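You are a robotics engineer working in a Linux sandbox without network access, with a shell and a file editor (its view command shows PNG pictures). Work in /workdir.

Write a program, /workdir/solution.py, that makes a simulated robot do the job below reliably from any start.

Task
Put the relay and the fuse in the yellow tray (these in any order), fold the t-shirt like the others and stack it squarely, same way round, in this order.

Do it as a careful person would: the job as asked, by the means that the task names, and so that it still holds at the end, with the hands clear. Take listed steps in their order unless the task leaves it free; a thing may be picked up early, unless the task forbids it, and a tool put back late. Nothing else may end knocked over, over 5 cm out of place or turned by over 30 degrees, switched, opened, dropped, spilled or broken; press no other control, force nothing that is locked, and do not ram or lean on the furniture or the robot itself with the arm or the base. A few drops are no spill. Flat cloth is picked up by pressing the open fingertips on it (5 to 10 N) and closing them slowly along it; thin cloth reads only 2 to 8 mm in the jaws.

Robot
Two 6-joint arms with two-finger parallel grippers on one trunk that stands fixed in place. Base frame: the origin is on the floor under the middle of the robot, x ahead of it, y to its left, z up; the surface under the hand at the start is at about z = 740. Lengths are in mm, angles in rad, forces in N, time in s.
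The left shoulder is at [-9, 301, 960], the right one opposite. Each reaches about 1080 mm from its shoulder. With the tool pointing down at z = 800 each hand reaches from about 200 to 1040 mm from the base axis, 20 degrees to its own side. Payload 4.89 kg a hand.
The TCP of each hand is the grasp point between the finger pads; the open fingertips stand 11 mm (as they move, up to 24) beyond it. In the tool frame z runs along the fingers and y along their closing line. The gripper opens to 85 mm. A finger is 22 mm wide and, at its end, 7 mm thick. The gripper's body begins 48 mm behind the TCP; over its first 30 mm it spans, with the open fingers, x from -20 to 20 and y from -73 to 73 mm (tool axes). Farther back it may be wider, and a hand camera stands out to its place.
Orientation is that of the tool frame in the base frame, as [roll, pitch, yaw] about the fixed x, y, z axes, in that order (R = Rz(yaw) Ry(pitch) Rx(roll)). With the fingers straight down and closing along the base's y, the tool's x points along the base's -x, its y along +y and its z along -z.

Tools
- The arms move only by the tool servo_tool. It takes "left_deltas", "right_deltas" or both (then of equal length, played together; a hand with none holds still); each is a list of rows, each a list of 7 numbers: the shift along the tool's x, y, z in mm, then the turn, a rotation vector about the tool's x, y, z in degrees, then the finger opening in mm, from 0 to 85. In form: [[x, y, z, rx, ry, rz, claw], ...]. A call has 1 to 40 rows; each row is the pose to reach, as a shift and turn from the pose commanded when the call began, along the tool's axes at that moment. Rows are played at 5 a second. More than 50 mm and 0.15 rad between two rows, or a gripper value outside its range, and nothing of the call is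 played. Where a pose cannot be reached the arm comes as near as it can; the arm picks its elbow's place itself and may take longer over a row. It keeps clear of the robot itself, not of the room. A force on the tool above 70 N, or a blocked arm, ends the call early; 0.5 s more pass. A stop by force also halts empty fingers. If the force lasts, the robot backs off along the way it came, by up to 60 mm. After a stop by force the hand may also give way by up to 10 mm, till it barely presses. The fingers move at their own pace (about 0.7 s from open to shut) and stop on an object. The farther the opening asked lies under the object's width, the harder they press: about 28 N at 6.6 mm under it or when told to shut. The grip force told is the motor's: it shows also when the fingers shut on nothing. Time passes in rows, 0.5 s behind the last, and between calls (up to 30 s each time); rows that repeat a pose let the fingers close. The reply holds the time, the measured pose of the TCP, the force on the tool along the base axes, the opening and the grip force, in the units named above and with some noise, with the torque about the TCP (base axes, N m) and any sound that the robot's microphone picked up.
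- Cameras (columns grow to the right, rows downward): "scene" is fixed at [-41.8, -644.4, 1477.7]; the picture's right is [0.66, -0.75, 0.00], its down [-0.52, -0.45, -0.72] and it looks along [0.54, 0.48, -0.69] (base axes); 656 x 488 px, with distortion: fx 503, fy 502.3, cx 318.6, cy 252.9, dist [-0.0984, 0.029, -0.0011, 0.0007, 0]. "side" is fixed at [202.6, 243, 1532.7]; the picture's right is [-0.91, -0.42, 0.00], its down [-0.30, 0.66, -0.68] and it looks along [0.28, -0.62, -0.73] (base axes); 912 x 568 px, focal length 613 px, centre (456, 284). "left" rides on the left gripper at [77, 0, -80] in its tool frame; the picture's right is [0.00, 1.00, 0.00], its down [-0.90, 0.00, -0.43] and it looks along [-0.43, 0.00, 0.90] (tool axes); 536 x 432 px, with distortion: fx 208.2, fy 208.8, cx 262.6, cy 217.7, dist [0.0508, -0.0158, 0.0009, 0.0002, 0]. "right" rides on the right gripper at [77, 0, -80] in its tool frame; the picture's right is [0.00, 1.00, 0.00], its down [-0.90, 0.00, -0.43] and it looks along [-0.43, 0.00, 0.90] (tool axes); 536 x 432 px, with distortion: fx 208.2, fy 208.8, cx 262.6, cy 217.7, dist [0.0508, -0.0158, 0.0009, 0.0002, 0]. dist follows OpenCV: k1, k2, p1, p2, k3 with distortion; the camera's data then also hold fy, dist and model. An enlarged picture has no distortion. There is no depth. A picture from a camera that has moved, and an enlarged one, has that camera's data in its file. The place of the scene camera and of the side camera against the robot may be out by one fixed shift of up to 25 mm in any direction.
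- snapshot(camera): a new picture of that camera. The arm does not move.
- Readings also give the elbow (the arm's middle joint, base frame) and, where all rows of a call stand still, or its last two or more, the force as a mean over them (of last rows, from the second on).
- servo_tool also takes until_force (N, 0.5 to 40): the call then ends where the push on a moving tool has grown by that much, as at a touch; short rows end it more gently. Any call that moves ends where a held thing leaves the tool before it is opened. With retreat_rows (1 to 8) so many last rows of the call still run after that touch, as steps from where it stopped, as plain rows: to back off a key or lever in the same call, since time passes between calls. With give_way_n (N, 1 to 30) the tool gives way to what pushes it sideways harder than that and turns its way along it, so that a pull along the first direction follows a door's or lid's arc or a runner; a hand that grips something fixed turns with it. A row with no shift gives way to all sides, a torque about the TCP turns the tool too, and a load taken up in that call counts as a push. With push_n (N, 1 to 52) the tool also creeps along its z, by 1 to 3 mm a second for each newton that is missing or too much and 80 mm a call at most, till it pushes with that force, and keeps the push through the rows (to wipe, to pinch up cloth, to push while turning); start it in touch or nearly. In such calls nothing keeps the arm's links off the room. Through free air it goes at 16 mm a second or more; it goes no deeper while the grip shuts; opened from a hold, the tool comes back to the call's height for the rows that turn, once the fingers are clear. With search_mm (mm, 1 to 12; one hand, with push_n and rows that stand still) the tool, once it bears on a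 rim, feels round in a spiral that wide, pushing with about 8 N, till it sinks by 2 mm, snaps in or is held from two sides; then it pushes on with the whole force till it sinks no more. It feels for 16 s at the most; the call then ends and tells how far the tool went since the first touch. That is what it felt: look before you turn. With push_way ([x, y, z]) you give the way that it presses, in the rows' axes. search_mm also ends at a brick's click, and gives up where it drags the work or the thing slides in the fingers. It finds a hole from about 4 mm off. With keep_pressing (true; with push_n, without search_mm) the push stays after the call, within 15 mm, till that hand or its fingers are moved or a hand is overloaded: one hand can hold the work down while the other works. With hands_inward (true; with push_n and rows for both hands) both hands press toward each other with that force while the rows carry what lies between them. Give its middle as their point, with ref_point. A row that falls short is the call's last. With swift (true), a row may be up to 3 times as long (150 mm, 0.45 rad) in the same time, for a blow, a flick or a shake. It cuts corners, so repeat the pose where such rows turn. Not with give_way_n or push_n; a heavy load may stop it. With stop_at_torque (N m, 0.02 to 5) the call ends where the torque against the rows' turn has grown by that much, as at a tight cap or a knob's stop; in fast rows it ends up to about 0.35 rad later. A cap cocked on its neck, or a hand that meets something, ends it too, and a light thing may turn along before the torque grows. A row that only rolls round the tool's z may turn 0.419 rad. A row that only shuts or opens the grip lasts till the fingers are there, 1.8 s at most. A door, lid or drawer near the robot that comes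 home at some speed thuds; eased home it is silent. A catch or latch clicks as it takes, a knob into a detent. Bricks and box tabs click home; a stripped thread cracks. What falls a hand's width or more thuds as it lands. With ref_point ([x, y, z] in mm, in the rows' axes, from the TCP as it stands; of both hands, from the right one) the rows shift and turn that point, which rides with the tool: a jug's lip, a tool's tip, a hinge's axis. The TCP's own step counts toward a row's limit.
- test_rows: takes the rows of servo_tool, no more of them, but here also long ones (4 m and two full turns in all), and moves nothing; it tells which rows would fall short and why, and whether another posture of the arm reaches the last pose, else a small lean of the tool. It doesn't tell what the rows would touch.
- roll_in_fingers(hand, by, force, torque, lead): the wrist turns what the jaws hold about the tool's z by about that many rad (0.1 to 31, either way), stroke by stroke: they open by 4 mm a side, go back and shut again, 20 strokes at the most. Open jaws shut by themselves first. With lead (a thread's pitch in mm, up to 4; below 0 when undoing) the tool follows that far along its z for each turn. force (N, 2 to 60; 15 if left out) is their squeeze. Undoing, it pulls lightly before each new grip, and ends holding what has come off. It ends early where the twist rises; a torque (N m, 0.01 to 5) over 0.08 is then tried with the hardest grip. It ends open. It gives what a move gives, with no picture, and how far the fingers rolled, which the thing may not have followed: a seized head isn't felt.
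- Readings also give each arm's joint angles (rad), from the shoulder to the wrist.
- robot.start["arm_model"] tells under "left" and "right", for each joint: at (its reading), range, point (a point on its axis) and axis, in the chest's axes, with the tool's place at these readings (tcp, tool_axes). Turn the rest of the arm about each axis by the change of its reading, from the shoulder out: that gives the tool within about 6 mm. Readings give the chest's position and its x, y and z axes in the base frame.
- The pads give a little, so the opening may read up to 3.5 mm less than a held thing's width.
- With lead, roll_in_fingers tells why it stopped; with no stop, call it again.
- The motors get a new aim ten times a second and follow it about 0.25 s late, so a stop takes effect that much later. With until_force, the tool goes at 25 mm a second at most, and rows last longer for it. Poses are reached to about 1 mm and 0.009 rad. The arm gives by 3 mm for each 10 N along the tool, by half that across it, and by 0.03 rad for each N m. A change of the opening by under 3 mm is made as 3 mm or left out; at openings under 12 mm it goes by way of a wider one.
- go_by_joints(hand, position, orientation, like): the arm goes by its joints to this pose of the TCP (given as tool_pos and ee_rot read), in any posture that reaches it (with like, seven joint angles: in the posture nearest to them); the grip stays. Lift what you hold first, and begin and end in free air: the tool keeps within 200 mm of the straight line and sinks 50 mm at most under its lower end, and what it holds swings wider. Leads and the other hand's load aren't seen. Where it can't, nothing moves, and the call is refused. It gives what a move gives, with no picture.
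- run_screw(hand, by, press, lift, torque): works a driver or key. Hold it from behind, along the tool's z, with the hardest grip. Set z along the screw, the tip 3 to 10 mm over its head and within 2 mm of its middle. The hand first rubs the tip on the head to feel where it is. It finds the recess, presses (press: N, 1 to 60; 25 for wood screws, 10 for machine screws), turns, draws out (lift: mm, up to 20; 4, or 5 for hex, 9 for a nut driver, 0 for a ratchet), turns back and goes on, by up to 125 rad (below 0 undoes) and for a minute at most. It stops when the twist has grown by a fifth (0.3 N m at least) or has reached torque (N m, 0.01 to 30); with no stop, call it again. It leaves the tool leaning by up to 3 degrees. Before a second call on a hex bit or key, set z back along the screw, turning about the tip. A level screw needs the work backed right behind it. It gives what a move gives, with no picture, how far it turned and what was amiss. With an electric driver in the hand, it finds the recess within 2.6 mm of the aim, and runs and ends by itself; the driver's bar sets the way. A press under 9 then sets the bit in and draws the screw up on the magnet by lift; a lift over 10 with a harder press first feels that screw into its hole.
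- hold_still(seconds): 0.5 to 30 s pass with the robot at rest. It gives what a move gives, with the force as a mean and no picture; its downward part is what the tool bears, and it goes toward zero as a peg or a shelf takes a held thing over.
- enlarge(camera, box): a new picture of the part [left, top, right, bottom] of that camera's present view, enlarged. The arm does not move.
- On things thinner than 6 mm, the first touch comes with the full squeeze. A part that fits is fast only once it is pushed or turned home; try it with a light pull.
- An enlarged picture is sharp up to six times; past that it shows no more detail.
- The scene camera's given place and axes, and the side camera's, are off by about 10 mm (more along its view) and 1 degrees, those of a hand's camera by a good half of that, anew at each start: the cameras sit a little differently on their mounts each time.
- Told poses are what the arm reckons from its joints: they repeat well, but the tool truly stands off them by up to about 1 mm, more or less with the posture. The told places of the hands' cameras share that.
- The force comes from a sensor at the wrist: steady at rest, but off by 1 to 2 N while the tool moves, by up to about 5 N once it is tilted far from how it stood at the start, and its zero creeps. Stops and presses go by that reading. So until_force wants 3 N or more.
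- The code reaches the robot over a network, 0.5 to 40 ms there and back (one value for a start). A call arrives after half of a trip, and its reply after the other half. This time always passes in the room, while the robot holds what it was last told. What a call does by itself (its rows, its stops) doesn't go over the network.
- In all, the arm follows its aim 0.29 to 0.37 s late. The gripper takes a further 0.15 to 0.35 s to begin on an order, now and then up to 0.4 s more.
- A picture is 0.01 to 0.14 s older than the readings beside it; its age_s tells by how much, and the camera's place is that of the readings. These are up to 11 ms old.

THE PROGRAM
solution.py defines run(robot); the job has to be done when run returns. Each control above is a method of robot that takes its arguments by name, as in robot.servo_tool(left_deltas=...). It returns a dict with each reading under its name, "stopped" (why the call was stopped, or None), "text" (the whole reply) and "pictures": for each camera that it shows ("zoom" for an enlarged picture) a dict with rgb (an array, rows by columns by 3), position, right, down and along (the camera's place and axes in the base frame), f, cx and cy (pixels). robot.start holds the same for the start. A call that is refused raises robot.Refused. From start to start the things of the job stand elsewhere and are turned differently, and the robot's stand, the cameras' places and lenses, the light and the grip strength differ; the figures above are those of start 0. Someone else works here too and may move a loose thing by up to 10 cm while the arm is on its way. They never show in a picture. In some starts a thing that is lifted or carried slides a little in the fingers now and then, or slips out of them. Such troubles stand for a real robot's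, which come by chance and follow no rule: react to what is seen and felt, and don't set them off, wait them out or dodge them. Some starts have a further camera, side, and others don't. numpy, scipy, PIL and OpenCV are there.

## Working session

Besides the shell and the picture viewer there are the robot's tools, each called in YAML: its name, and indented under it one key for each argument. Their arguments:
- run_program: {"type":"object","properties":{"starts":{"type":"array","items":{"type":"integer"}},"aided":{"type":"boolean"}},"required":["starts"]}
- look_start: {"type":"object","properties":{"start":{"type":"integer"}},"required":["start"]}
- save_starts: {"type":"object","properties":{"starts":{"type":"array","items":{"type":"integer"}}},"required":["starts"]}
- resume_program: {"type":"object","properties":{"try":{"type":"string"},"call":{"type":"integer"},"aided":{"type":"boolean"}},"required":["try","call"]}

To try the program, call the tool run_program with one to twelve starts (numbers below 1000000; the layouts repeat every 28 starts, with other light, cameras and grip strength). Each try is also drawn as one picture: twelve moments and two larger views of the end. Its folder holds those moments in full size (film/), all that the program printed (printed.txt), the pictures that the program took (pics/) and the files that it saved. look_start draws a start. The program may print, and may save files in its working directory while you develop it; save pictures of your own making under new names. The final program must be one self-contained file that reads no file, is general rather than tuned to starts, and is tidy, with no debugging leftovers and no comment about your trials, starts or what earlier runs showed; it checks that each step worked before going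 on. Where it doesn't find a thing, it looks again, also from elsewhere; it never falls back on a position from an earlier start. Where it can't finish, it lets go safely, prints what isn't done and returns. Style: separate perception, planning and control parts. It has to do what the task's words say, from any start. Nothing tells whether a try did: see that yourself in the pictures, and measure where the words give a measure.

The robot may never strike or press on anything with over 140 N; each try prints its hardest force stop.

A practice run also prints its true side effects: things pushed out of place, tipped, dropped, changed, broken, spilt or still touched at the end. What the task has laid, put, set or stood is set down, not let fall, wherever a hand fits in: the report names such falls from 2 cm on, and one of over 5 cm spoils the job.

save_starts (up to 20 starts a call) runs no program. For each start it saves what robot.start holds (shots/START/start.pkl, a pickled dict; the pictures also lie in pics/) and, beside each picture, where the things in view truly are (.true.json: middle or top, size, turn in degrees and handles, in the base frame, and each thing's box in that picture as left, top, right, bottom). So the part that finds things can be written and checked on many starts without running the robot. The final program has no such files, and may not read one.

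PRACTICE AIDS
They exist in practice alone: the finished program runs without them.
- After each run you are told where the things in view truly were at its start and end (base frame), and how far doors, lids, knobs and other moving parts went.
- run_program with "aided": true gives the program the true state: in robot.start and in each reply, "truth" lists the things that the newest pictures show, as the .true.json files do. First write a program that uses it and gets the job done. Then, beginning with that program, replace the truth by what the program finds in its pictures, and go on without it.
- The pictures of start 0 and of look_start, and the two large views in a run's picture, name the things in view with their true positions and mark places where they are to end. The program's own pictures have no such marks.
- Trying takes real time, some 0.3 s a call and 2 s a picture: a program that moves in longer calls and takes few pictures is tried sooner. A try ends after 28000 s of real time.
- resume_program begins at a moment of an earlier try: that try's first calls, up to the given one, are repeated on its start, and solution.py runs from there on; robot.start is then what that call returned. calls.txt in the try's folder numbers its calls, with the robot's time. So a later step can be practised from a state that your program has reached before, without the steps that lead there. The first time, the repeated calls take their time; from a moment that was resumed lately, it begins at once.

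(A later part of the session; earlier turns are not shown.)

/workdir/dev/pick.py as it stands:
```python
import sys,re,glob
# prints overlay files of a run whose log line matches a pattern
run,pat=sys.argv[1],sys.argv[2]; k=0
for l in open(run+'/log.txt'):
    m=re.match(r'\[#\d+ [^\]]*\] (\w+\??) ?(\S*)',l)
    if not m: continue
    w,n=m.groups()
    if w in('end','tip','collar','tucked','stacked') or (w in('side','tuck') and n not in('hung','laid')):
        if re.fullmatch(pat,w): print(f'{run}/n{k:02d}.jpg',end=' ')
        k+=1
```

```bash
cd /workdir && cat src/b_see.py src/d_plan.py
```

```text
# ======================================================================================
# Perception: pictures and things
# ======================================================================================
UNKNOWN, MAT, CLOTH, YELLOW, RED, PALE = range(6)
MAT_COLOUR = vec(110, 145, 185)
# Outline of an open fingertip in its hand's camera (across and down, per unit of depth), and its depth.
FINGER = np.array([[0.496, 0.251], [0.46, 0.203], [0.39, 0.203], [0.363, 0.316], [0.37, 0.357], [0.415, 0.459]])
FINGER_DEPTH = 112.0


def sample(image, u, v, mode=cv2.INTER_LINEAR):
    """The image at the given columns and rows, in an array of any shape."""
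    flat = np.zeros((2, -(-u.size // 1024) * 1024), np.float32)
    flat[:, :u.size] = u.ravel(), v.ravel()
    values = cv2.remap(image, flat[0].reshape(-1, 1024), flat[1].reshape(-1, 1024), mode)
    return values.reshape(flat.shape[1], -1)[:u.size].reshape(u.shape + image.shape[2:])


def along_outline(corners, step, closed=True):
    """Evenly spaced points on a polygon, with the normals that point to the right of its course."""
    points, normals = [], []
    for a, b in zip(corners, np.roll(corners, -1, 0) if closed else corners[1:]):
        count = max(1, int(round(norm(b - a) / step)))
        points.append(a + np.outer((np.arange(count) + 0.5) / count, b - a))
        normals.append(np.tile(-across(unit(b - a)), (count, 1)))
    return np.vstack(points), np.vstack(normals)


def polish(cost, guess, steps):
    """The nearest minimum of a cost."""
    simplex = guess + np.vstack([0 * steps, np.diag(steps)])
    return minimize(cost, guess, method='Nelder-Mead', options=dict(initial_simplex=simplex, xatol=0.2, fatol=1e-3)).x


def disc(radius):
    return cv2.getStructuringElement(cv2.MORPH_ELLIPSE, (2 * int(radius) + 1,) * 2)


def grown(mask, radius):
    return (cv2.dilate if radius > 0 else cv2.erode)(mask.astype(np.uint8), disc(abs(radius))) > 0


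def blobs(mask, least):
    """The connected parts of a mask that have at least so many pixels, largest first."""
    count, labels, stats, _ = cv2.connectedComponentsWithStats(mask.astype(np.uint8))
    order = sorted(range(1, count), key=lambda i: -stats[i, cv2.CC_STAT_AREA])
    return [labels == i for i in order if stats[i, cv2.CC_STAT_AREA] >= least]


class View:
    """One picture: where its pixels look and what kind of surface each shows."""

    def __init__(self, picture, mount=(0.0, 0.0, 0.0, 0.0)):
        self.axes = np.array([picture[k] for k in ('right', 'down', 'along')], float)
        self.position = vec(*picture['position']) + vec(*mount[:3]) @ self.axes
        self.axes = Rotation.from_rotvec([0, 0, -mount[3]]).as_matrix() @ self.axes
        self.lens = np.array([[picture['f'], 0, picture['cx']],
                              [0, picture.get('fy', picture['f']), picture['cy']], [0, 0, 1]])
        self.dist = vec(*picture.get('dist', np.zeros(5)))
        rgb = cv2.GaussianBlur(np.asarray(picture['rgb'], np.float32), (0, 0), 0.6)
        blue = (rgb[..., 2] > 1.15 * rgb[..., 0]) & (rgb[..., 2] > 70)
        self.rgb = rgb * (MAT_COLOUR / np.median(rgb[blue], 0) if blue.mean() > 0.03 else np.ones(3)).astype('f4')
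        hue, sat, self.value = cv2.split(cv2.cvtColor(self.rgb / 255, cv2.COLOR_RGB2HSV))
        hue, lit = (hue + 90) % 360 - 90, self.value > 0.2
        self.kind = np.select([(hue > 190) & (hue < 235) & (sat > 0.24) & (self.value > 0.3),
                               (hue > 9) & (hue < np.where(sat > 0.56, 30, 26)) & (sat > 0.42) & lit,
                               (hue > 40) & (hue < 70) & (sat > np.where(self.value > 0.95, 0.36, 0.5)) & lit,
                               (hue > -30) & (hue < 5) & (sat > 0.38) & lit,
                               (sat <= 0.24) & (self.value > 0.55)], [MAT, CLOTH, YELLOW, RED, PALE]).astype(np.uint8)

    def pixels(self, x, y):
        k1, k2, p1, p2, k3 = self.dist.tolist()
        r2 = np.minimum(x * x + y * y, 4.0)
        bulge = 1 + r2 * (k1 + r2 * (k2 + r2 * k3))
        return ((x * bulge + 2 * p1 * x * y + p2 * (r2 + 2 * x * x)) * self.lens[0, 0] + self.lens[0, 2],
                (y * bulge + 2 * p2 * x * y + p1 * (r2 + 2 * y * y)) * self.lens[1, 1] + self.lens[1, 2])

    def project(self, xy, z):
        local = (xy - self.position[:2]) @ self.axes[:, :2].T + np.multiply.outer(z - self.position[2], self.axes[:, 2])
        depth = np.maximum(local[..., 2], 1e-3)
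        return self.pixels(np.clip(local[..., 0] / depth, -9, 9), np.clip(local[..., 1] / depth, -9, 9))

    def kinds(self, xy, z):
        return sample(self.kind, *self.project(xy, z), cv2.INTER_NEAREST)

    def shows(self, xy, z):
        return sample(np.ones_like(self.kind), *self.project(xy, z), cv2.INTER_NEAREST) > 0

    def rays(self, mask):
        pixels = np.argwhere(mask)[:, None, ::-1].astype(np.float64)
        flat = cv2.undistortPoints(np.ascontiguousarray(pixels), self.lens, self.dist)[:, 0]
        return np.c_[flat, np.ones(len(flat))] @ self.axes

    def on_level(self, mask, z):
        """Where the marked pixels meet a level plane."""
        rays = self.rays(mask)
        return self.position[:2] + rays[:, :2] * (z - self.position[2]) / np.minimum(rays[:, 2:], -0.05)

    def mount_error(self):
        """Shift and roll of a hand's camera, from where its open fingertips show; None if unclear."""
        steps = np.arange(-0.11, 0.11, 0.002)
        shifts = np.stack(np.meshgrid(steps, steps), -1).reshape(-1, 1, 2)
        found = []
        for side in (-1, 1):
            points, normals = (a * (side, 1) for a in along_outline(FINGER, 0.012, closed=False))
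            dark, light = (sample(self.value, *self.pixels(*np.moveaxis(points + shifts + s * normals, -1, 0)))
                           for s in (0.008, -0.008))
            score = np.tanh((light - dark) / 0.2).mean(1) - 0.5 * dark.mean(1)
            if score.max() < 0.45:
                return None
            found.append(shifts[score > score.max() - 0.02].mean((0, 1)))
        middle, spread = (found[0] + found[1]) / 2, (found[1] - found[0]) / 0.8
        shift = FINGER_DEPTH * vec(-middle[0] - 0.28 * spread[1], 0.28 * spread[0] - middle[1], spread[0])
        return np.r_[shift, -spread[1]]


class Patch(namedtuple('Patch', 'centre angle length width')):
    """A rectangle on the table; its length runs along its angle."""

    def local(self, xy):
        return (xy - self.centre) @ np.array([way(self.angle), way(self.angle + 90)]).T

    def point(self, ahead, left):
        return self.centre + ahead * way(self.angle) + left * way(self.angle + 90)

    def outside(self, xy):
        """How far points lie outside of it; negative inside."""
        return (abs(self.local(xy)) - vec(self.length, self.width) / 2).max(-1)

    def nearest(self, xy, margin):
        """The nearest point that lies inside by a margin."""
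        half = vec(self.length, self.width) / 2 - margin
        return self.point(*np.clip(self.local(xy), -half, half))

    def corners(self):
        return np.array([self.point(a * self.length / 2, b * self.width / 2)
                         for a, b in ((1, -1), (1, 1), (-1, 1), (-1, -1))])

    @staticmethod
    def around(points):
        centre, (a, b), angle = cv2.minAreaRect(points.astype(np.float32))
        return Patch(vec(*centre), wrap(angle + 90 * (b > a), 180), max(a, b), min(a, b))


class Chart:
    """A level grid over a part of the table."""

    def __init__(self, low, high, step):
        self.low, self.step = vec(*low), step
        self.xy = np.stack(np.meshgrid(*(np.arange(a, b, step) for a, b in zip(low, high)), indexing='ij'), -1)

    def read(self, image, xy, mode=cv2.INTER_NEAREST):
        cells = (xy - self.low) / self.step
        return sample(image, cells[..., 1], cells[..., 0], mode)

    @classmethod
    def over(cls, patch, margin, step):
        return cls(patch.corners().min(0) - margin, patch.corners().max(0) + margin, step)

    def outline(self, mask):
        """The outer border of a mask, counter-clockwise."""
        found = cv2.findContours(mask.astype(np.uint8), cv2.RETR_EXTERNAL, cv2.CHAIN_APPROX_NONE)[0]
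        return self.low + self.step * max(found, key=len)[:, 0, ::-1]


def find_mat(views):
    """The blue mat, whose edges run along the base's axes."""
    chart = Chart((0, -1700), (1600, 1100), 5.0)
    parts = blobs(grown(grown(np.any([v.kinds(chart.xy, TABLE) == MAT for v in views], 0), -2), 5), 6000)
    if not parts:
        return None
    rows, columns = (np.flatnonzero(n > 0.25 * n.max())[[0, -1]] for n in (parts[0].sum(1), parts[0].sum(0)))
    low, high = chart.xy[rows[0] + 3, columns[0] + 3], chart.xy[rows[1] - 3, columns[1] - 3]
    return Patch((low + high) / 2, 0.0, *(high - low))


def find_tray(views, mat):
    """The tray's rim, from the view that shows it best."""
    found = []
    for view in views:
        for part in blobs(view.kind == YELLOW, 300)[:3]:
            rim = Patch.around(view.on_level(part, TABLE + 27))
            cut = part[[0, -1]].any() or part[:, [0, -1]].any()
            if not cut and mat.outside(rim.centre) < 120 and 145 < rim.length < 215 and 110 < rim.width < 175:
                found.append((norm(view.position[:2] - rim.centre), rim))
    return min(found, key=lambda f: f[0])[1] if found else None


def find_parts(view, name, mat):
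    """All that may be the relay or the fuse, as (flaw, outline), best first."""
    kind, ground = view.kind, np.isin(view.kind, (MAT, YELLOW))
    redness = (view.rgb[..., 0] - view.rgb[..., 1]) / (view.rgb.sum(-1) + 30)
    enclosed = grown(grown(ground, 22), -23)
    seeds = [kind == RED, np.isin(kind, (RED, CLOTH))] if name == 'relay' else [grown(grown((kind == PALE) & enclosed, -1), 1)]
    seeds.append(grown(grown(~ground & enclosed, -2), 2))
    found = []
    for part in (p for mask in seeds for p in blobs(grown(grown(mask, 2), -2), 14)[:40]):
        if part.sum() > 9000 or part[[0, -1]].any() or part[:, [0, -1]].any():
            continue
        hull = cv2.convexHull(np.ascontiguousarray(np.argwhere(part)[:, ::-1]).astype(np.int32))
        part = cv2.fillConvexPoly(np.zeros(kind.shape, np.uint8), hull, 1) > 0
        points = view.on_level(part, TABLE + (19 if name == 'relay' else 23))
        box = Patch.around(points)._replace(centre=points.mean(0))
        if mat.outside(box.centre) > 60 or not (13 < box.width < 55 and box.length < 95):
            continue
        near = grown(part, 2 + 0.12 * np.sqrt(part.sum()))
        ring = near & ~grown(part, 1)
        grey = (kind == UNKNOWN) & (view.value < 0.38) & (abs(redness) < 0.03)
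        red = (redness[part] > 0.08).mean()
        flaw = 3 * grey[near].mean() + 0.5 * (1 - ground[ring].mean()) + (kind[ring] == CLOTH).mean()
        if name == 'relay':
            flaw += abs(box.width - 30) / 25 + 4 * max(0, 0.4 - red) + 0.5 * ((kind[part] == PALE).mean() < 0.02)
        else:
            flaw += abs(box.width - 23) / 20 + 4 * red + 2 * max(0, 0.5 - (kind[part] == PALE).mean())
            flaw += 6 * np.isin(kind[grown(part, 2)], (RED, CLOTH)).mean()
        if flaw < 0.75:
            found.append((flaw + norm(box.centre - view.position[:2]) / 2000, box))
    return sorted(found, key=lambda f: f[0])


def find_pile(views, mat, guess=None, level=PILE_TOP):
    """The folded shirts: the rectangle that has cloth inside and none around it. It points the way of the guess."""
    chart = Chart.over(guess or mat, 170, 3.0)
    kinds = [v.kinds(chart.xy, level) for v in views]
    bare = np.any([k == MAT for k in kinds], 0)
    cloth = np.any([k == CLOTH for k in kinds], 0) & ~bare
    bare |= ~cloth & np.any([v.shows(chart.xy, level) for v in views], 0)
    depth = ndimage.distance_transform_edt(grown(grown(cloth, 2), -2)) * chart.step
    if guess:
        depth *= norm(chart.xy - guess.centre, axis=-1) < 160
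    if depth.max() < 0.4 * PACKET[1]:
        return None
    field = cv2.GaussianBlur(cloth.astype('f4') - bare, (0, 0), 2.0)

    def misfit(p):
        points, normals = along_outline(Patch(p[:2], p[2], *PACKET).corners(), 12.0)
        return sum((chart.read(field, points + d * normals, cv2.INTER_LINEAR)
                    - chart.read(field, points - d * normals, cv2.INTER_LINEAR)).mean() for d in (7, 14, 28)) / 6

    seeds = chart.xy[depth > 0.85 * depth.max()]
    tries = [np.r_[xy, a] for xy in seeds[::len(seeds) // 25 + 1] for a in range(-90, 90, 10)]
    best = min((polish(misfit, p, vec(10, 10, 3)) for p in sorted(tries, key=misfit)[:4]), key=misfit)
    ahead = guess.angle if guess else 0.0
    return Patch(best[:2], ahead + wrap(best[2] - ahead, 180), *PACKET) if misfit(best) < -0.5 else None


def collar_first(view, pile):
    """The pile, pointing to the end at which its collar shows."""
    def pattern(sense):
        grid = Chart((60, -80), (150, 80), 2.0).xy * (sense, 1)
        xy = pile.centre + grid @ np.array([way(pile.angle), way(pile.angle + 90)])
        shade = np.log(sample(view.rgb[..., 1], *view.project(xy, PILE_TOP)) + 5)
        return np.percentile(cv2.GaussianBlur(shade, (0, 0), 8) - cv2.GaussianBlur(shade, (0, 0), 1.5), 95)

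    return pile if 1.3 * pattern(1) > pattern(-1) else pile._replace(angle=wrap(pile.angle + 180))


class Floor(Chart):
    """How much room each spot of the table has to the things that stand on the mat, and to the wall."""

    def __init__(self, views, mat):
        half = vec(mat.length, mat.width) / 2
        super().__init__(mat.centre - half - 400, mat.centre + half + 400, 4.0)
        free = np.any([np.isin(v.kinds(self.xy, TABLE), (MAT, CLOTH)) for v in views], 0)
        seen = np.any([v.shows(self.xy, TABLE) for v in views], 0)
        taken = grown(grown(seen & ~free & (mat.outside(self.xy) < -20), -4), 4)
        self.room = ndimage.distance_transform_edt(~taken & (self.xy[..., 0] < mat.centre[0] + half[0])).astype('f4') * self.step

    def __call__(self, xy):
        return self.read(self.room, xy)


# ======================================================================================
# Planning: where the hands go
# ======================================================================================
CAMERA = vec(77, 0, -80)
CAMERA_AXES = np.array([[0, 1, 0], [-0.903, 0, -0.43], [-0.43, 0, 0.903]])


def camera_pose(arm, xy, z, yaw=0.0, lean=0.0, gap=85.0):
    """The pose that puts a hand's camera at a place; it then looks along yaw, 25 degrees more than lean from down."""
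    p = pose(xy, z, yaw, gap, lean * way(yaw))
    p[:3] -= tool_axes(p[None])[0] @ CAMERA
    return p


def lookout(arm, xy, distance, yaw=0.0):
    """The pose in reach from which a hand's camera looks most steeply at a spot on the table."""
    for slant in range(10, 70, 4):
        eye = xy - distance * np.sin(np.radians(slant)) * way(yaw)
        p = camera_pose(arm, eye, TABLE + distance * np.cos(np.radians(slant)), yaw, slant - 14.0)
        if p[0] < 330 or arm.stretch(p[:3], p[LEAN]) < arm.FARTHEST - 10:
            break
    return p


def overlook(arm, points, z, wall):
    """The pose from which a hand's camera sees these points best, past its fingers; and how good that is."""
    centre = points.mean(0)
    heading = arm.heading(centre)
    turn, lean, back, height = (a.ravel() for a in np.meshgrid(
        (-90, -45, 0, 45, 90), np.arange(-30, 31, 10), np.arange(-60, 301, 60), (380, 450, 520, 600)))
    eyes = np.c_[centre - np.outer(back, way(heading)), z + height]
    poses = np.c_[eyes, heading + turn, np.outer(lean, way(heading)), np.full(len(turn), 85.0)]
    axes = tool_axes(poses)
    poses[:, :3] -= axes @ CAMERA
    seen = (np.c_[points, np.full(len(points), z)] - eyes[:, None]) @ axes @ CAMERA_AXES.T
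    x, y = np.moveaxis(seen[..., :2] / np.maximum(seen[..., 2:], 1), -1, 0)
    hidden = np.maximum(np.max([abs(x) - 1.15, y - 0.19, -0.97 - y], 0).max(1), 0)
    room, links = arm.shape(poses)
    score = -900 * hidden - abs(back) / 4 - height / 10 - abs(turn) / 5 - abs(lean) / 4
    score -= 1000 * ((room < 12) | (wall_room(links, wall) < 10) | (arm.stretch(poses[:, :3], poses[:, LEAN]) < arm.NEAREST))
    return score.max(), poses[np.argmax(score)]


def nearest_yaw(arm, xy, closing, prefer=0.0):
    """The yaw that closes the fingers along a direction, nearest to the preferred turn of the wrist."""
    middle = arm.heading(xy) + prefer
    return middle + wrap(closing - 90 - middle, 180)


def part_grasp(arm, part, square, neighbours):
    """A grasp across a small part that keeps the fingers away from what stands near it."""
    options = []
    for turn in (0, 90) if square else range(0, 180, 15):
        closing = part.angle + 90 + turn
        span = part.width if turn == 0 or not square else part.length
        p = pose(part.centre, TABLE + 27, nearest_yaw(arm, part.centre, closing), min(85, span + 26))
        fingers = part.centre + np.outer([-1.4, -1, 1, 1.4], way(closing)) * (p[GAP] / 2 + 5)
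        free = min([n.outside(fingers).min() for n in neighbours] + [30])
        options.append((free - abs(p[YAW] - arm.heading(p)) / 20 - span / 2, p))
    return max(options, key=lambda o: o[0])[1]


def plane(z):
    """Level points from complex numbers."""
    return np.stack([z.real, z.imag], -1)


class Pushes:
    """The pushes that slide the pile: open fingers bear on an edge; off its middle they turn the pile too."""
    GYRATION = 140.0

    def __init__(self, arm, mat, room):
        self.arm, self.mat, self.room = arm, mat, room
        side, share = (a.ravel() for a in np.meshgrid(np.arange(4), np.linspace(-1, 1, 7)))
        depth, half = vec(*PACKET)[side % 2] / 2, vec(*PACKET)[1 - side % 2] / 2 - 60
        travel = np.arange(0.0, 346, 15)
        self.normal = 1j ** side
        self.contact = self.normal * (depth + 11 + 1j * share * half)
        self.turn = np.outer(share * half / self.GYRATION ** 2, travel)
        self.shift = -self.normal[:, None] * travel * np.exp(0.5j * self.turn) * np.sinc(self.turn / 2 / np.pi)
        box = Patch(vec(0, 0), 0.0, *PACKET).corners()
        self.border = np.vstack([box, along_outline(box, 62.0)[0]]) @ (1, 1j)

    def leeway(self, centres, angles):
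        """How far the pile is from what it must not touch, and from tipping off the table."""
        room = self.room(plane(centres[..., None] + np.exp(1j * angles)[..., None] * self.border)).min(-1)
        near, right = self.mat.corners().min(0)
        return np.min([room - 18, centres.real - near - 65, centres.imag - right - 30], 0)

    def expand(self, centres, angles, least):
        """The pile's poses along every push from these, and which of them can be had."""
        frames = np.exp(1j * angles)[:, None, None]
        centres, angles = centres[:, None, None] + frames * self.shift, angles[:, None, None] + self.turn
        hands = centres + np.exp(1j * angles) * self.contact[:, None]
        hands[..., :1] += 30 * frames * self.normal[:, None]
        fingers = hands[..., None] + (1j * np.exp(1j * angles) * self.normal[:, None])[..., None] * vec(-50, 0, 50)
        out = abs(hands - complex(*self.arm.base[:2]))
        good = (self.leeway(centres, angles) > least) & (self.room(plane(fingers)).min(-1) > 22) & (out > 362) & (out < 915)
        return centres, angles, np.logical_and.accumulate(good, -1) & (np.arange(good.shape[-1]) > 0)

    def best(self, pile, strain):
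        """The first of the pushes that lower a strain most, as (push, steps); None if none pays."""
        centres, angles = np.array([complex(*pile.centre)]), np.radians([pile.angle])
        least = min(0.0, self.leeway(centres, angles)[0] - 5)
        spent, firsts, best = np.zeros(1), None, (strain(centres, angles)[0], None)
        for _ in range(4):
            centres, angles, good = self.expand(centres, angles, least)
            if not good.any():
                break
            origin, push, steps = np.nonzero(good)
            centres, angles, spent = centres[good], angles[good], spent[origin] + 7 + steps / 4
            firsts = np.c_[push, steps] if firsts is None else firsts[origin]
            cost = spent + strain(centres, angles)
            order = np.argsort(cost)[:30000]
            if cost[order[0]] < best[0]:
                best = cost[order[0]], firsts[order[0]]
            cells = np.round(np.c_[plane(centres[order]) / 45, angles[order] / 0.25])
            keep = order[np.sort(np.unique(cells, axis=0, return_index=True)[1])[:260]]
            centres, angles, spent, firsts = centres[keep], angles[keep], spent[keep], firsts[keep]
        return best[1]

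    def course(self, pile, push, steps):
        """The hand's poses before, along and after a push, and where the pile should then be."""
        frame, turns = np.exp(1j * np.radians(pile.angle)), self.turn[push, :steps + 1]
        centres = complex(*pile.centre) + frame * self.shift[push, :steps + 1]
        spots = plane(centres + frame * np.exp(1j * turns) * self.contact[push])
        normals = plane(frame * np.exp(1j * turns) * self.normal[push])
        spots = np.vstack([spots[0] + 30 * normals[0], spots, spots[-1] + 20 * normals[-1]])
        yaws = angle_of(-normals[0]) + np.degrees(np.r_[0, turns, turns[-1]])
        spin = (yaws - self.arm.heading(spots))[len(yaws) // 2]
        yaws += wrap(spin, 360 if abs(wrap(spin)) < 112 else 180) - spin
        return [pose(xy, TABLE + 17, yaw, 85) for xy, yaw in zip(spots, yaws)], \
            pile._replace(centre=plane(centres[-1]), angle=pile.angle + np.degrees(turns[-1]))
```

```bash
cd /workdir && cat src/c_kin.py && cat dev/lg.sh && ls runs | tail -15 && grep -h ' face ' runs/018_*/log.txt | cut -c1-60
```

```text
# ======================================================================================
# Planning: arm geometry and paths
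# ======================================================================================
# A hand's pose is [x, y, z, yaw, lean x, lean y, gap]. At yaw 0 the fingers close along y; the
# lean is the level direction in which the fingers point, scaled by their angle from straight down.
YAW, LEAN, GAP = 3, slice(4, 6), 6
FINGERS_DOWN = np.diag([-1.0, 1.0, -1.0])


def pose(xy, z, yaw, gap, lean=(0.0, 0.0)):
    return vec(xy[0], xy[1], z, yaw, lean[0], lean[1], gap)


def shifted(p, dz=0.0, gap=None, xy=None):
    q = p.copy()
    q[2] += dz
    if gap is not None:
        q[GAP] = gap
    if xy is not None:
        q[:2] = xy
    return q


def lean_rotation(lean):
    return Rotation.from_rotvec(np.c_[lean[:, 1], -lean[:, 0], np.zeros(len(lean))], degrees=True)


def tool_axes(poses):
    spin = Rotation.from_rotvec(np.outer(poses[:, YAW], UP), degrees=True)
    return (lean_rotation(poses[:, LEAN]) * spin).as_matrix() @ FINGERS_DOWN


def fingertip(gap):
    """How far the fingertips stand beyond the TCP."""
    return 24.0 - 13.0 * (gap / 85.0) ** 2


class Arm:
    """Closed-form geometry of one arm."""
    UPPER, FORE, OFFSET, WRIST, HAND = 425.0, 392.0, 134.0, 100.0, 242.0
    NEAREST, FARTHEST, SPIN = 245.0, 797.0, 163.0
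    RADII = vec(62, 60, 45, 44, 44, 44, 22, 16, 16)

    def __init__(self, name, start):
        self.name, self.side = name, SIDE[name]
        self.base = vec(*start['chest position']) + start['arm_model'][name]['point'][0]

    def heading(self, point):
        d = point[..., :2] - self.base[:2]
        return angle_of(d) + self.side * np.degrees(np.arcsin(np.minimum(1, self.OFFSET / norm(d, axis=-1))))

    def wrist(self, points, pointing):
        """The wrist's two joints, the arm's level direction and the link between the joints."""
        outer = points - self.HAND * pointing
        a = np.radians(self.heading(outer))
        ahead = np.stack([np.cos(a), np.sin(a), 0 * a], -1)
        link = unit(np.cross(pointing, np.cross(UP, ahead)))
        return outer - self.WRIST * link, outer, ahead, link

    def stretch(self, points, lean):
        """Distance from the shoulder to the wrist."""
        tilt = np.radians(norm(lean, axis=-1, keepdims=True))
        pointing = np.concatenate([unit(lean) * np.sin(tilt), -np.cos(tilt)], -1)
        inner, _, ahead, _ = self.wrist(points, pointing)
        d = inner - self.base
        out = (d * ahead).sum(-1)
        return np.where((out < 120) & (d[..., 2] < 350), out, np.hypot(out, d[..., 2]))

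    def leaned(self, poses):
        """The poses with as much more lean along the arm as it takes to reach them."""
        extra = np.arange(-50.0, 101.0, 2.0)
        a = np.radians(self.heading(poses))
        ahead = np.c_[np.cos(a), np.sin(a)]
        leans = poses[:, None, LEAN] + extra[:, None] * ahead[:, None]
        length = self.stretch(poses[:, None, :3], leans)
        miss = np.maximum(np.maximum(length - self.FARTHEST, self.NEAREST - length) - 0.01, 0)
        out = poses.copy()
        out[:, LEAN] = leans[np.arange(len(poses)), np.argmin(10 * miss + abs(extra), 1)]
        return out

    def shape(self, poses):
        """Room left to the arm's limits at each pose, and its links as line segments."""
        axes, p = tool_axes(poses), poses[:, :3]
        x, y, z = axes[..., 0], axes[..., 1], axes[..., 2]
        inner, outer, ahead, link = self.wrist(p, z)
        out, rise = ((inner - self.base) * ahead).sum(1), inner[:, 2] - self.base[2]
        length = np.hypot(out, rise)
        bend = np.clip((self.UPPER ** 2 + length ** 2 - self.FORE ** 2) / (2 * self.UPPER * length), -1, 1)
        lift = (np.arctan2(rise, out) + np.arccos(bend))[:, None]
        elbow = self.base + self.UPPER * (np.cos(lift) * ahead + np.sin(lift) * UP)
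        inward = -self.side * np.cross(UP, ahead)
        spin = np.degrees(np.arctan2(-(y * link).sum(1), -(x * link).sum(1)))
        turned = poses[:, YAW] - angle_of(ahead)
        spin = turned + wrap(spin - turned)
        back = elbow + 138 * inward
        trunk = np.maximum(self.side * back[:, 1] - 170, back[:, 0] - 60)
        room = np.min([self.FARTHEST + 8 - length, length - self.NEAREST + 30, 3 * (self.SPIN - abs(spin)), trunk], 0)
        half = poses[:, GAP, None]
        links = [(self.base + 138 * inward, back), (back, elbow), (elbow, inner - 127 * inward),
                 (inner - 165 * inward, inner - 30 * inward), (inner - 30 * link, outer - 30 * link),
                 (outer - 25 * z, p - 85 * z), (p + 77 * x - 12 * y - 90 * z, p + 77 * x + 12 * y - 90 * z)]
        links += [(p + s * (0.3 * half + 30) * y - 45 * z, p + s * (half / 2 + 2) * y + 6 * z) for s in (1, -1)]
        return room, np.stack([np.stack(ends, 1) for ends in links], 1)

    def pose_of(self, position, axes, gap):
        pointing = axes[:, 2]
        lean = unit(pointing[:2]) * np.degrees(np.arctan2(norm(pointing[:2]), -pointing[2]))
        level = lean_rotation(lean[None]).as_matrix()[0].T @ axes @ FINGERS_DOWN
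        heading = self.heading(position - self.HAND * pointing)
        return pose(position, position[2], heading + wrap(angle_of(level[:, 0]) - heading), gap, lean)


def link_distance(first, second):
    """Least gap between the links of two arms, pose by pose."""
    a, b = first[:, :, None], second[:, None]
    u, v, w = a[..., 1, :] - a[..., 0, :], b[..., 1, :] - b[..., 0, :], a[..., 0, :] - b[..., 0, :]
    uu, uv, vv, uw, vw = ((i * j).sum(-1) for i, j in ((u, u), (u, v), (v, v), (u, w), (v, w)))
    s = np.clip((uv * vw - vv * uw) / (uu * vv - uv * uv + 1e-6), 0, 1)
    t = np.clip((uv * s + vw) / vv, 0, 1)
    s = np.clip((uv * t - uw) / uu, 0, 1)
    gaps = norm(w + s[..., None] * u - t[..., None] * v, axis=-1) - Arm.RADII[:, None] - Arm.RADII
    return gaps.min((1, 2))


def wall_room(links, wall):
    """Room between an arm and the wall behind the table, pose by pose."""
    return wall - 10 - (links[..., 0].max(2) + Arm.RADII).max(1)


def own_room(arm, poses, wall):
    """Room to an arm's limits, to the table and to the wall, pose by pose; and the arm's links."""
    room, links = arm.shape(poses)
    low = (links[:, 2:7, :, 2].min(2) - Arm.RADII[2:7]).min(1) - TABLE - 22
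    return np.min([room + 40 * (room > 0), 3 * low, 2 * wall_room(links, wall)], 0), links


def spare_room(arms, paths, wall):
    """Least room to any limit or to the other arm along paths of equal length; below 0 is no good."""
    (room_l, links_l), (room_r, links_r) = (own_room(arms[h], paths[h], wall) for h in HANDS)
    return min(room_l.min(), room_r.min(), link_distance(links_l, links_r).min() - 25)


def densify(arms, waypoints, step=12.0):
    """Closely spaced, reachable poses through waypoints that both hands pass together."""
    count = max(len(w) for w in waypoints.values())
    full = {h: np.array(list(w) + [w[-1]] * (count - len(w))) for h, w in waypoints.items()}
    scale = vec(1, 1, 1, 4, 4, 4, 0.3)
    lengths = np.max([norm(np.diff(w, axis=0) * scale, axis=1) for w in full.values()], 0)
    marks = [i + np.arange(n) / n for i, n in enumerate(np.maximum(1, np.ceil(lengths / step)).astype(int))]
    marks = np.concatenate(marks + [[count - 1]])
    return {h: arms[h].leaned(np.stack([np.interp(marks, np.arange(count), c) for c in w.T], 1))
            for h, w in full.items()}


def timed(paths, speed, turn_rate=95.0, ramp=0.5):
    """Poses a fifth of a second apart along dense paths, easing in and out."""
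    spans = np.max([np.maximum(norm(np.diff(p[:, :3], axis=0), axis=1) / speed,
                               norm(np.diff(p[:, 3:6], axis=0), axis=1) / turn_rate) for p in paths.values()], 0)
    clock = np.r_[0, np.cumsum(np.maximum(spans, 1e-4))]
    count = max(1, int(np.ceil((clock[-1] + min(ramp, clock[-1])) / 0.2)))
    middles = (np.arange(count) + 0.5) * 0.2
    pace = np.minimum(1, np.minimum(middles, middles[::-1]) / ramp)
    marks = np.cumsum(pace) / pace.sum() * clock[-1]
    return {h: np.stack([np.interp(marks, clock, c) for c in p.T], 1) for h, p in paths.items()}

#!/bin/bash
r=$1; shift
for s in "$@"; do echo "== $s"; grep -v '^      ~\|\] down\|^mat\|^tray\|^pile P\|^Trace\|^  File\|^    [a-z~^]\|^     *[~^]\|^$\|pile truth' /workdir/runs/${r}_start$s/log.txt | sed 's/np.float64//g; s/Patch(centre=//g; s/, length=[0-9.]*, width=[0-9.]*)//g; s/\(\.[0-9]\)[0-9]\{3,\}/\1/g; s/ real=/ r/; s/angle=//; s/  */ /g' | cut -c1-${W:-150}; done
016_start18
016_start2
016_start6
017_start16
017_start18
017_start2
017_start22
017_start23
017_start7
018_start14
018_start16
018_start18
018_start19
018_start22
018_start26
   face True 0.0487 [876.1680921935218, -369.81844657849047,
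   face True 0.0463 [704.716618070571, -463.0594664048582, 8
   face True 0.0381 [701.173794104409, -456.51237375737367, 
   face True 0.0381 [700.5444688843348, -455.48664495570176,
   face True 0.0484 [841.5466046515833, -447.62762871718485,
   face True 0.051 [705.9720746793303, -477.47003482051286, 
   face True 0.005 [834.3367668835554, -88.78497191080602, -
   face False 0.0246 [661.0716613284123, -559.0229787931231,
   face True 0.0067 [735.8036258851336, -492.6450436635193, 
   face True 0.0045 [712.6257796469558, 73.76099226234646, -
   face False 0.0101 [694.5995583787881, -523.1555305189727,
   face False 0.0064 [445.6679680365074, -557.1951267824139,
   face True 0.0224 [463.9323276297358, -560.4487947452744, 
   face True 0.0404 [650.1317538980303, -578.1276486455553, 
   face True 0.0543 [672.642634703427, -397.8284497119089, 1
   face True 0.0594 [705.3874772606856, -463.302423775021, 9
   face True 0.0493 [671.5376228916437, -451.2595894549007, 
   face True 0.0508 [682.6852176869847, -447.4519830310948, 
   face False 0.0204 [768.8573151871942, 19.214358042513936,
   face False 0.0063 [526.2604574939757, -470.18798102922483
   face True 0.0089 [301.8880738133077, -467.4721978568507, 
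   face True 0.0072 [486.83207085124945, -288.1391696028255,
   face True 0.0452 [522.1442221014738, 96.42005292337453, -
   face False 0.005 [501.76349878443773, -494.23412013646805
   face True 0.0482 [454.26729583931547, -518.4659918646557,
   face True 0.0476 [442.92581108976583, -354.1257123126939,
   face True 0.0415 [443.62767475640055, -357.2719135942973,
```

```bash
cd /workdir && W=170 dev/lg.sh 018 18 | grep -v 'push\|pile' | head -80
```

```text
== 18
layout 18 {'attempts': 2}
 stop 16 stopped in row 7 (left hand): the force on the tool changed by as much as was asked; the commanded pose now lies on the row's line, as far along as th
 stop 30 stopped in row 8 (left hand): the force on the tool changed by as much as was asked; the commanded pose now lies on the row's line, as far along as th
[#34 t=39.9 r110] parts done |
home array([ 573.4, -693.4]), (-3.5)
[#52 t=68.3 r712] hung | L 485 -348 1550 -39 55 -71 F-3,2,-1 g5.2
[#55 t=71.4 r865] end | L 485 -18 1100 -39 0 -25 F-1,-1,-2 g5.2
[#59 t=78.1 r1128] shut | L 485 -18 1100 -39 0 -25 F-2,-1,-1 g5.2 R 322 -228 764 61 -5 -9 F2,-0,6 g6.0
 stop 61 stopped in row 4 (right hand): the held thing left the tool; the commanded pose is now the measured one
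[#62 t=81.7 r1340] TROUBLE a move was cut short: stopped in row 4 (right hand): the held thing left the tool; the commanded pose is now the measured one | R 404 -273 1300
~~~~~~~~~~~~^^
<run_path>.Trouble: a move was cut short: stopped in row 4 (right hand): the held thing left the tool; the commanded pose is now the measured one
[#74 t=107.9 r1557] hung | L 485 -348 1550 -47 55 -71 F-3,3,-1 g5.2
[#77 t=111.0 r1602] end | L 485 -18 1100 -47 0 -25 F-1,-1,-2 g4.7
[#80 t=112.6 r1627] end | L 485 52 1035 -47 0 -25 F-1,-0,-2 g4.7
[#84 t=120.2 r1738] shut | L 485 52 1035 -47 0 -25 F-1,-0,-1 g4.7 R 453 -118 763 85 0 0 F1,1,5 g5.2
[#88 t=125.7 r1843] hung | R 560 -23 1550 85 39 20 F-0,-2,-2 g4.7
[#91 t=128.4 r1888] end | R 560 -353 1180 85 0 25 F-1,1,-0 g4.7
[#94 t=135.0 r1981] shut | L 681 -16 767 -122 -0 -0 F-1,0,1 g3.6 R 560 -353 1180 85 0 25 F0,1,-1 g4.7
[#97 t=140.9 r2067] stretched | L 890 105 1255 -95 37 -10 F-2,-1,0 g3.1 R 890 -545 1255 85 23 -6 F0,0,-2 g4.7
[#99 t=144.2 r2110] draped | L 360 105 775 -95 0 0 F0,-0,1 g3.1 R 360 -545 775 85 -7 7 F1,1,1 g4.7
[#103 t=149.0 r2136] collar 0.53 ([ 445.7, -557.2]), (111.0) |
 face False 0.0 [445.6, -557.1, 111.0]
[#104 t=149.0 r2137] side 571 |
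[#108 t=156.2 r2190] shut | L 352 105 765 -69 0 -0 F1,0,2 g3.1 R 574 -422 767 -69 0 -0 F0,1,3 g3.6
[#112 t=160.5 r2237] side hung | L 873 106 1334 -92 45 -10 F-2,-0,2 g3.1 R 876 -466 1336 -92 35 -8 F-0,-1,-2 g3.1
[#114 t=164.0 r2270] side laid | L 315 103 776 -92 0 0 F0,-0,-0 g3.1 R 323 -476 774 -92 -19 17 F0,1,1 g3.1
[#118 t=168.8 r2294] collar 0.72 ([ 463.9, -560.4]), (82.8) |
 face True 0.0 [463.9, -560.4, 82.8]
[#119 t=168.8 r2295] flat? [661.5 675. 685.5] [ 192.5 -239. 222.5 -230. ] |
[#119 t=168.8 r2295] side 591 |
[#123 t=178.7 r2363] shut | L 712 85 765 -97 -0 -0 F1,-1,3 g3.9 R 641 -502 765 -97 -0 -0 F0,0,4 g6.8
[#127 t=183.1 r2425] side hung | L 290 103 1341 -90 0 0 F0,-1,-1 g3.9 R 290 -488 1341 -90 0 0 F1,0,-1 g3.6
[#129 t=186.6 r2464] side laid | L 825 103 776 -90 0 0 F-1,-1,-0 g3.9 R 825 -488 776 -90 0 0 F-1,0,0 g3.6
[#133 t=191.2 r2486] collar 0.71 ([ 650.1, -578.1]), (94.2) |
 face True 0.0 [650.1, -578.1, 94.2]
[#134 t=191.2 r2487] flat? [691.5 685.5 682.5] [ 234.5 -212. 224. -225.5] |
[#134 t=191.2 r2487] tuck 33 0 {'right': ([ 410. , -230.1, 762.5, 4. , 0. , 0. , 44. ]), 'left': ([ 805.9, -200.9, 765.1, -7.9, 21.8, -3. , 44. ])} |
[#138 t=198.7 r2536] shut | L 803 -223 768 -8 22 -3 F0,1,4 g6.0 R 412 -252 765 4 0 0 F-0,2,3 g6.8
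[#142 t=201.9 r2604] tuck hung | L 798 -238 1088 -12 37 -25 F-3,0,-0 g5.7 R 411 -247 1095 -0 0 0 F1,3,-0 g3.9
[#144 t=205.0 r2696] tuck laid | L 812 106 779 -12 0 -20 F-1,-1,1 g6.0 R 411 106 779 -0 0 -20 F0,-1,0 g3.9
[#147 t=214.3 r2724] tucked 0.64 ([ 625.1, -250.1]), (90.3) [360. 361.5 358.5] |
[#173 t=280.6 r2824] strain 18 |
[#175 t=284.2 r2829] tucked 0.64 ([ 630.6, -250.1]), (91.0) [361.5 361.5 357. ] |
[#175 t=284.2 r2829] stack 35 {'right': ([ 488.9, -160.7, 762.5, -89. , 0. , -0. , 44. ]), 'left': ([484.5, 84.8, 762.5, -89. , 0. , -0. , 44. ])} |
[#179 t=292.6 r2892] shut | L 506 85 769 -89 0 -0 F-1,-0,3 g6.5 R 511 -160 766 -89 0 -0 F-1,0,4 g6.5
[#183 t=297.5 r2964] stack hung | L 510 -326 1341 -74 31 -37 F-2,-2,-1 g4.7 R 588 -576 1349 -74 0 0 F-1,2,-0 g6.0
[#185 t=302.0 r3033] stack laid | L 473 -350 827 -74 24 -0 F-1,-0,1 g4.7 R 538 -590 826 -74 29 8 F0,-1,-1 g6.0
[#191 t=307.1 r3061] stacked [-15.8 -7.2 2. 9.6] |
[#213 t=356.5 r3298] done |
```

```bash
cd /workdir && for s in 19 22; do python3 dev/pick.py runs/018_start$s 'collar|side [0-9]|tucked|stacked'; done; W=150 dev/lg.sh 018 19 22 | grep -v 'push\|pile\|stop' | head -120
```

```text
runs/018_start19/n03.jpg runs/018_start19/n05.jpg runs/018_start19/n07.jpg runs/018_start19/n09.jpg runs/018_start19/n13.jpg runs/018_start19/n17.jpg runs/018_start19/n20.jpg runs/018_start22/n03.jpg runs/018_start22/n05.jpg runs/018_start22/n07.jpg runs/018_start22/n10.jpg runs/018_start22/n13.jpg runs/018_start22/n15.jpg runs/018_start22/n17.jpg runs/018_start22/n18.jpg runs/018_start22/n19.jpg runs/018_start22/n20.jpg == 19
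layout 19 {'attempts': 2, 'tilt': 45}
[#34 t=42.9 r122] parts done |
home array([ 679.7, -499.4]), (-0.4)
[#52 t=71.4 r833] hung | L 560 -253 1550 -32 54 -53 F-0,-2,-4 g4.4
[#55 t=74.6 r992] end | L 560 77 1100 -32 0 -25 F-0,-1,-2 g4.4
[#58 t=76.1 r1068] end | L 560 147 1035 -32 0 -25 F0,-1,-2 g4.4
[#61 t=83.0 r1360] shut | L 560 147 1035 -32 0 -25 F0,-1,-2 g4.4 R 530 -19 767 69 0 0 F2,-1,7 g6.1
[#65 t=90.1 r1542] hung | R 560 97 1550 69 44 31 F-2,-2,-1 g5.7
[#68 t=92.8 r1585] end | R 560 -233 1180 69 0 25 F-1,0,-0 g5.2
[#72 t=99.2 r1668] shut | L 628 174 765 -89 0 -0 F-1,0,3 g4.8 R 560 -233 1180 69 0 25 F-1,0,-1 g5.2
[#75 t=105.2 r1774] stretched | L 990 205 1255 -89 51 -7 F0,-1,-1 g4.8 R 990 -445 1255 69 42 -5 F-1,-2,-1 g5.2
[#77 t=108.5 r1849] draped | L 460 205 775 -89 0 0 F1,-0,1 g4.8 R 460 -445 775 69 0 0 F1,0,2 g5.2
[#81 t=113.4 r1894] collar 0.65 ([ 672.6, -397.8]), (125.3) |
 face True 0.0 [672.6, -397.8, 125.3]
[#82 t=113.4 r1895] side 547 |
[#87 t=121.4 r1977] shut | L 434 202 763 -55 0 -0 F2,2,4 g3.6 R 763 -235 765 -55 0 -0 F1,1,4 g3.6
[#91 t=125.7 r2075] side hung | L 270 203 1341 -92 0 0 F0,-0,-0 g3.6 R 270 -344 1341 -92 0 0 F-0,1,-1 g3.6
[#93 t=129.2 r2129] side laid | L 845 203 776 -92 0 0 F-0,0,0 g3.6 R 845 -344 776 -92 0 0 F-1,0,0 g3.1
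[#97 t=133.9 r2157] collar 0.53 ([ 705.4, -463.3]), (99.1) |
 face True 0.0 [705.3, -463.3, 99.1]
[#98 t=133.9 r2158] side 560 |
[#101 t=141.7 r2217] shut | L 812 200 767 -81 0 -0 F0,1,3 g5.2 R 859 -358 767 -81 0 -0 F1,-0,3 g0.0
[#105 t=152.6 r2334] shut | L 812 200 767 -81 0 -0 F0,0,3 g5.2 R 871 -350 767 -81 0 -0 F-2,0,5 g3.6
[#109 t=157.2 r2397] side hung | L 270 203 1341 -87 0 0 F0,-0,-0 g5.2 R 270 -350 1341 -87 0 0 F-0,0,-1 g3.1
[#111 t=160.7 r2457] side laid | L 845 203 776 -87 0 0 F-0,0,0 g5.2 R 845 -350 776 -87 0 0 F-1,0,0 g3.6
[#115 t=165.3 r2481] collar 0.59 ([ 671.5, -451.3]), (99.5) |
 face True 0.0 [671.5, -451.2, 99.5]
[#116 t=165.3 r2482] side 545 |
[#120 t=173.5 r2532] shut | L 826 201 765 -80 0 -0 F-1,0,4 g4.8 R 824 -345 767 -80 0 -0 F1,-0,3 g5.2
[#124 t=178.0 r2581] side hung | L 270 203 1341 -80 0 0 F0,-0,-0 g4.4 R 270 -342 1341 -80 0 0 F-0,0,-1 g3.6
[#126 t=181.5 r2623] side laid | L 845 203 776 -80 0 0 F-1,-0,0 g4.4 R 845 -342 776 -80 0 0 F-1,0,1 g3.6
[#130 t=186.4 r2653] collar 0.61 ([ 682.7, -447.5]), (99.7) |
 face True 0.0 [682.6, -447.4, 99.7]
[#131 t=186.4 r2654] tip |
[#135 t=194.4 r2698] shut | L 875 197 763 -110 -0 -0 F-4,2,6 g3.6
[#137 t=197.6 r2738] hung | L 560 -253 1550 -110 54 -53 F-0,-2,-4 g3.6
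[#140 t=200.8 r2773] end | L 560 77 1100 -110 0 -25 F-0,-0,-1 g3.6
[#143 t=206.5 r2824] shut | L 560 77 1100 -110 0 -25 F-0,-0,-1 g3.6 R 538 -323 767 94 -0 0 F1,0,4 g4.4
[#147 t=212.3 r2893] hung | R 560 97 1550 94 44 31 F-1,-2,-1 g4.0
[#150 t=215.0 r2925] end | R 560 -233 1180 94 0 25 F-1,1,-0 g3.6
[#154 t=222.1 r2988] shut | L 599 139 765 -102 -0 -0 F-1,-0,3 g4.8 R 560 -233 1180 94 0 25 F-1,1,-1 g3.6
[#157 t=228.1 r3055] stretched | L 990 205 1255 -95 51 -7 F-0,-2,-1 g4.8 R 990 -445 1255 94 42 -5 F-1,-1,-0 g3.6
[#159 t=231.4 r3095] draped | L 460 205 775 -95 0 0 F0,0,1 g4.4 R 460 -445 775 94 0 0 F1,1,2 g3.6
[#163 t=236.2 r3125] collar 0.44 ([443.9, 1. ]), (13.8) |
[#163 t=236.2 r3125] tip |
[#166 t=244.2 r3168] shut | R 439 197 767 120 -0 0 F2,0,4 g4.8
[#168 t=246.8 r3197] hung | R 560 97 1550 120 44 31 F-2,-2,-1 g4.8
[#171 t=249.9 r3233] end | R 560 -233 1100 120 0 25 F-1,1,-0 g4.8
[#175 t=256.6 r3304] shut | L 606 106 765 -129 -0 -0 F-0,0,3 g4.4 R 560 -233 1100 120 0 25 F-1,0,-0 g4.8
[#179 t=263.1 r3398] hung | L 560 -253 1550 -129 54 -53 F-0,-1,-4 g4.0
[#182 t=265.9 r3443] end | L 560 77 1180 -129 0 -25 F-0,-1,-1 g4.0
[#185 t=271.5 r3499] shut | L 560 77 1180 -129 0 -25 F-0,-1,-2 g4.0 R 528 -285 767 74 0 0 F1,-0,5 g4.8
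[#188 t=277.6 r3577] stretched | L 990 205 1255 -95 51 -7 F0,-1,-1 g3.6 R 990 -445 1255 74 42 -5 F-0,-1,-1 g4.8
[#190 t=280.9 r3628] draped | L 460 205 775 -95 0 0 F1,-0,1 g3.6 R 460 -445 775 74 0 0 F1,1,1 g4.8
[#194 t=285.9 r3658] collar 0.70 ([768.9, 19.2]), (-144.9) |
 face False 0.0 [768.8, 19.2, -144.9]
[#195 t=285.9 r3658] tip |
[#198 t=293.0 r3688] shut | R 427 203 767 109 -0 0 F0,0,0 g3.6
[#200 t=295.8 r3719] hung | R 560 97 1550 109 44 31 F-0,-2,-2 g3.1
[#203 t=298.5 r3756] end | R 560 -233 1180 109 0 25 F-1,1,-0 g3.1
[#207 t=305.8 r3825] shut | L 596 129 765 -77 0 -0 F-1,-1,3 g4.4 R 560 -233 1180 109 0 25 F-1,1,-1 g3.1
[#210 t=311.8 r3889] stretched | L 990 205 1255 -77 51 -7 F-0,-2,-2 g4.4 R 990 -445 1255 95 42 -5 F-0,-1,-1 g3.1
[#212 t=315.1 r3930] draped | L 460 205 775 -77 0 0 F0,-1,0 g4.4 R 460 -445 775 95 0 0 F1,1,2 g3.1
[#216 t=319.9 r3962] collar 0.47 ([516.6, 205.4]), (-115.1) |
[#216 t=319.9 r3962] tip |
[#219 t=325.9 r4005] shut | R 471 -438 767 18 0 0 F1,-2,8 g5.7
[#221 t=329.1 r4055] hung | R 560 97 1550 18 44 31 F-1,-2,-1 g5.2
[#224 t=332.1 r4094] end | R 560 -233 1100 18 0 25 F-1,1,-1 g4.8
[#227 t=338.9 r4179] shut | L 624 128 767 -101 -0 -0 F-2,1,6 g6.3 R 560 -233 1100 18 0 25 F-1,1,-0 g4.8
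[#231 t=345.5 r4262] hung | L 560 -253 1550 -101 54 -53 F-0,-2,-4 g4.8
[#234 t=348.2 r4299] end | L 560 77 1180 -101 0 -25 F-0,-1,-1 g4.0
ABORT
== 22
layout 22 {'attempts': 2, 'again': [{}]}
[#34 t=44.1 r125] parts done |
home array([ 510.4, -570.4]), (0.8)
[#52 t=72.4 r739] hung | L 510 -301 1550 -36 51 -59 F1,0,-2 g4.8
[#55 t=75.6 r905] end | L 510 29 1100 -36 0 -25 F1,0,-0 g4.8
[#58 t=81.6 r1198] shut | L 510 29 1100 -36 0 -25 F0,-0,-1 g4.8 R 408 -156 767 55 0 0 F1,-1,6 g5.2
~~~~~~~~~~~~^^
[#73 t=110.5 r1639] hung | L 560 -302 1550 -41 62 -65 F1,0,-2 g4.8
[#76 t=113.6 r1681] end | L 560 28 1100 -41 0 -25 F1,0,-0 g4.8
[#79 t=119.6 r1757] shut | L 560 28 1100 -41 0 -25 F1,0,-0 g4.8 R 517 -248 767 65 0 0 F1,0,8 g4.1
[#83 t=125.6 r1872] hung | R 560 48 1550 65 42 26 F-1,-1,-4 g3.6
[#86 t=128.3 r1915] end | R 560 -282 1180 65 0 25 F-1,0,-2 g3.6
[#89 t=134.2 r1992] shut | L 533 134 767 -63 0 -0 F0,-0,2 g7.6 R 560 -282 1180 65 0 25 F-1,-0,-1 g3.6
[#92 t=140.4 r2095] stretched | L 840 154 1255 -63 25 -6 F0,-1,0 g7.1 R 840 -496 1255 65 14 -3 F-0,0,-2 g3.6
[#94 t=143.8 r2141] draped | L 310 154 775 -63 0 0 F1,0,1 g7.1 R 310 -496 775 65 -17 19 F-0,-0,1 g3.6
[#98 t=148.4 r2166] collar 0.69 ([ 526.3, -470.2]), (119.1) |
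 face False 0.0 [526.2, -470.1, 119.1]
[#99 t=148.4 r2167] side 568 |
[#103 t=156.5 r2234] shut | L 297 138 765 -61 0 -0 F2,0,2 g7.1 R 634 -319 767 -61 0 -0 F0,2,5 g4.1
[#107 t=161.4 r2291] side hung | L 860 154 1335 -97 39 -6 F-1,-1,0 g7.1 R 862 -414 1337 -97 32 -5 F-0,1,-2 g4.1
[#109 t=165.0 r2328] side laid | L 301 152 776 -97 -2 1 F1,-0,1 g6.9 R 310 -423 773 -97 -25 16 F-1,0,2 g4.1
[#113 t=169.7 r2355] collar 0.56 ([ 301.9, -467.5]), (79.9) |
 face True 0.0 [301.8, -467.4, 79.9]
[#114 t=169.7 r2356] side 568 |
[#117 t=177.3 r2429] shut | L 304 121 767 -100 -0 -0 F5,-1,16 g6.0 R 481 -418 767 80 0 0 F1,-1,6 g3.6
[#121 t=181.2 r2483] side hung | L 280 152 1341 -118 0 0 F1,-1,0 g4.1 R 280 -416 1341 62 0 0 F-0,1,-1 g3.6
[#123 t=184.8 r2523] side laid | L 825 152 776 -118 0 0 F-1,-1,1 g4.1 R 825 -416 776 62 0 0 F-1,0,1 g3.6
[#127 t=190.0 r2552] collar 0.52 ([ 486.8, -288.1]), (-2.2) |
 face True 0.0 [486.8, -288.1, -2.2]
[#128 t=190.0 r2554] tip |
[#131 t=197.4 r2601] shut | R 820 178 769 88 1 20 F-3,-1,3 g6.4
[#133 t=200.3 r2636] hung | R 560 48 1550 88 42 26 F-1,-1,-4 g6.4
[#136 t=203.0 r2674] end | R 560 -282 1180 88 0 25 F-1,-1,-1 g6.0
[#140 t=210.7 r2755] shut | L 517 66 765 -80 0 -0 F-1,-0,4 g4.8 R 560 -282 1180 88 0 25 F-2,-0,-2 g6.0
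[#143 t=216.8 r2812] stretched | L 840 154 1255 -80 25 -6 F-0,-2,-1 g4.8 R 840 -496 1255 88 14 -3 F-1,2,-1 g5.2
[#145 t=220.2 r2848] draped | L 310 154 775 -80 0 0 F2,-1,1 g4.8 R 310 -496 775 88 -17 19 F2,-0,12 g4.8
[#149 t=225.9 r2889] collar 0.69 ([522.1, 96.4]), (-124.1) |
 face True 0.0 [522.1, 96.4, -124.1]
[#150 t=225.9 r2891] tip |
[#154 t=234.5 r2942] shut | R 282 138 765 124 -0 0 F1,-0,3 g3.6
[#156 t=237.5 r2982] hung | R 560 48 1550 124 42 26 F-1,-1,-4 g3.6
[#159 t=240.2 r3013] end | R 560 -282 1180 124 0 25 F-2,-0,-2 g3.6
[#163 t=248.2 r3088] shut | L 497 53 765 -88 0 -0 F-2,-1,10 g5.6 R 560 -282 1180 124 0 25 F-2,-0,-2 g3.6
[#166 t=254.1 r3147] stretched | L 840 154 1255 -88 25 -6 F-0,-2,0 g5.2 R 840 -496 1255 95 14 -3 F-1,1,-1 g3.6
[#168 t=257.4 r3186] draped | L 310 154 775 -88 0 0 F1,-1,1 g4.8 R 310 -496 775 95 -17 19 F1,-0,8 g3.6
[#172 t=267.3 r3265] collar 0.71 ([ 501.8, -494.2]), (118.9) |
```

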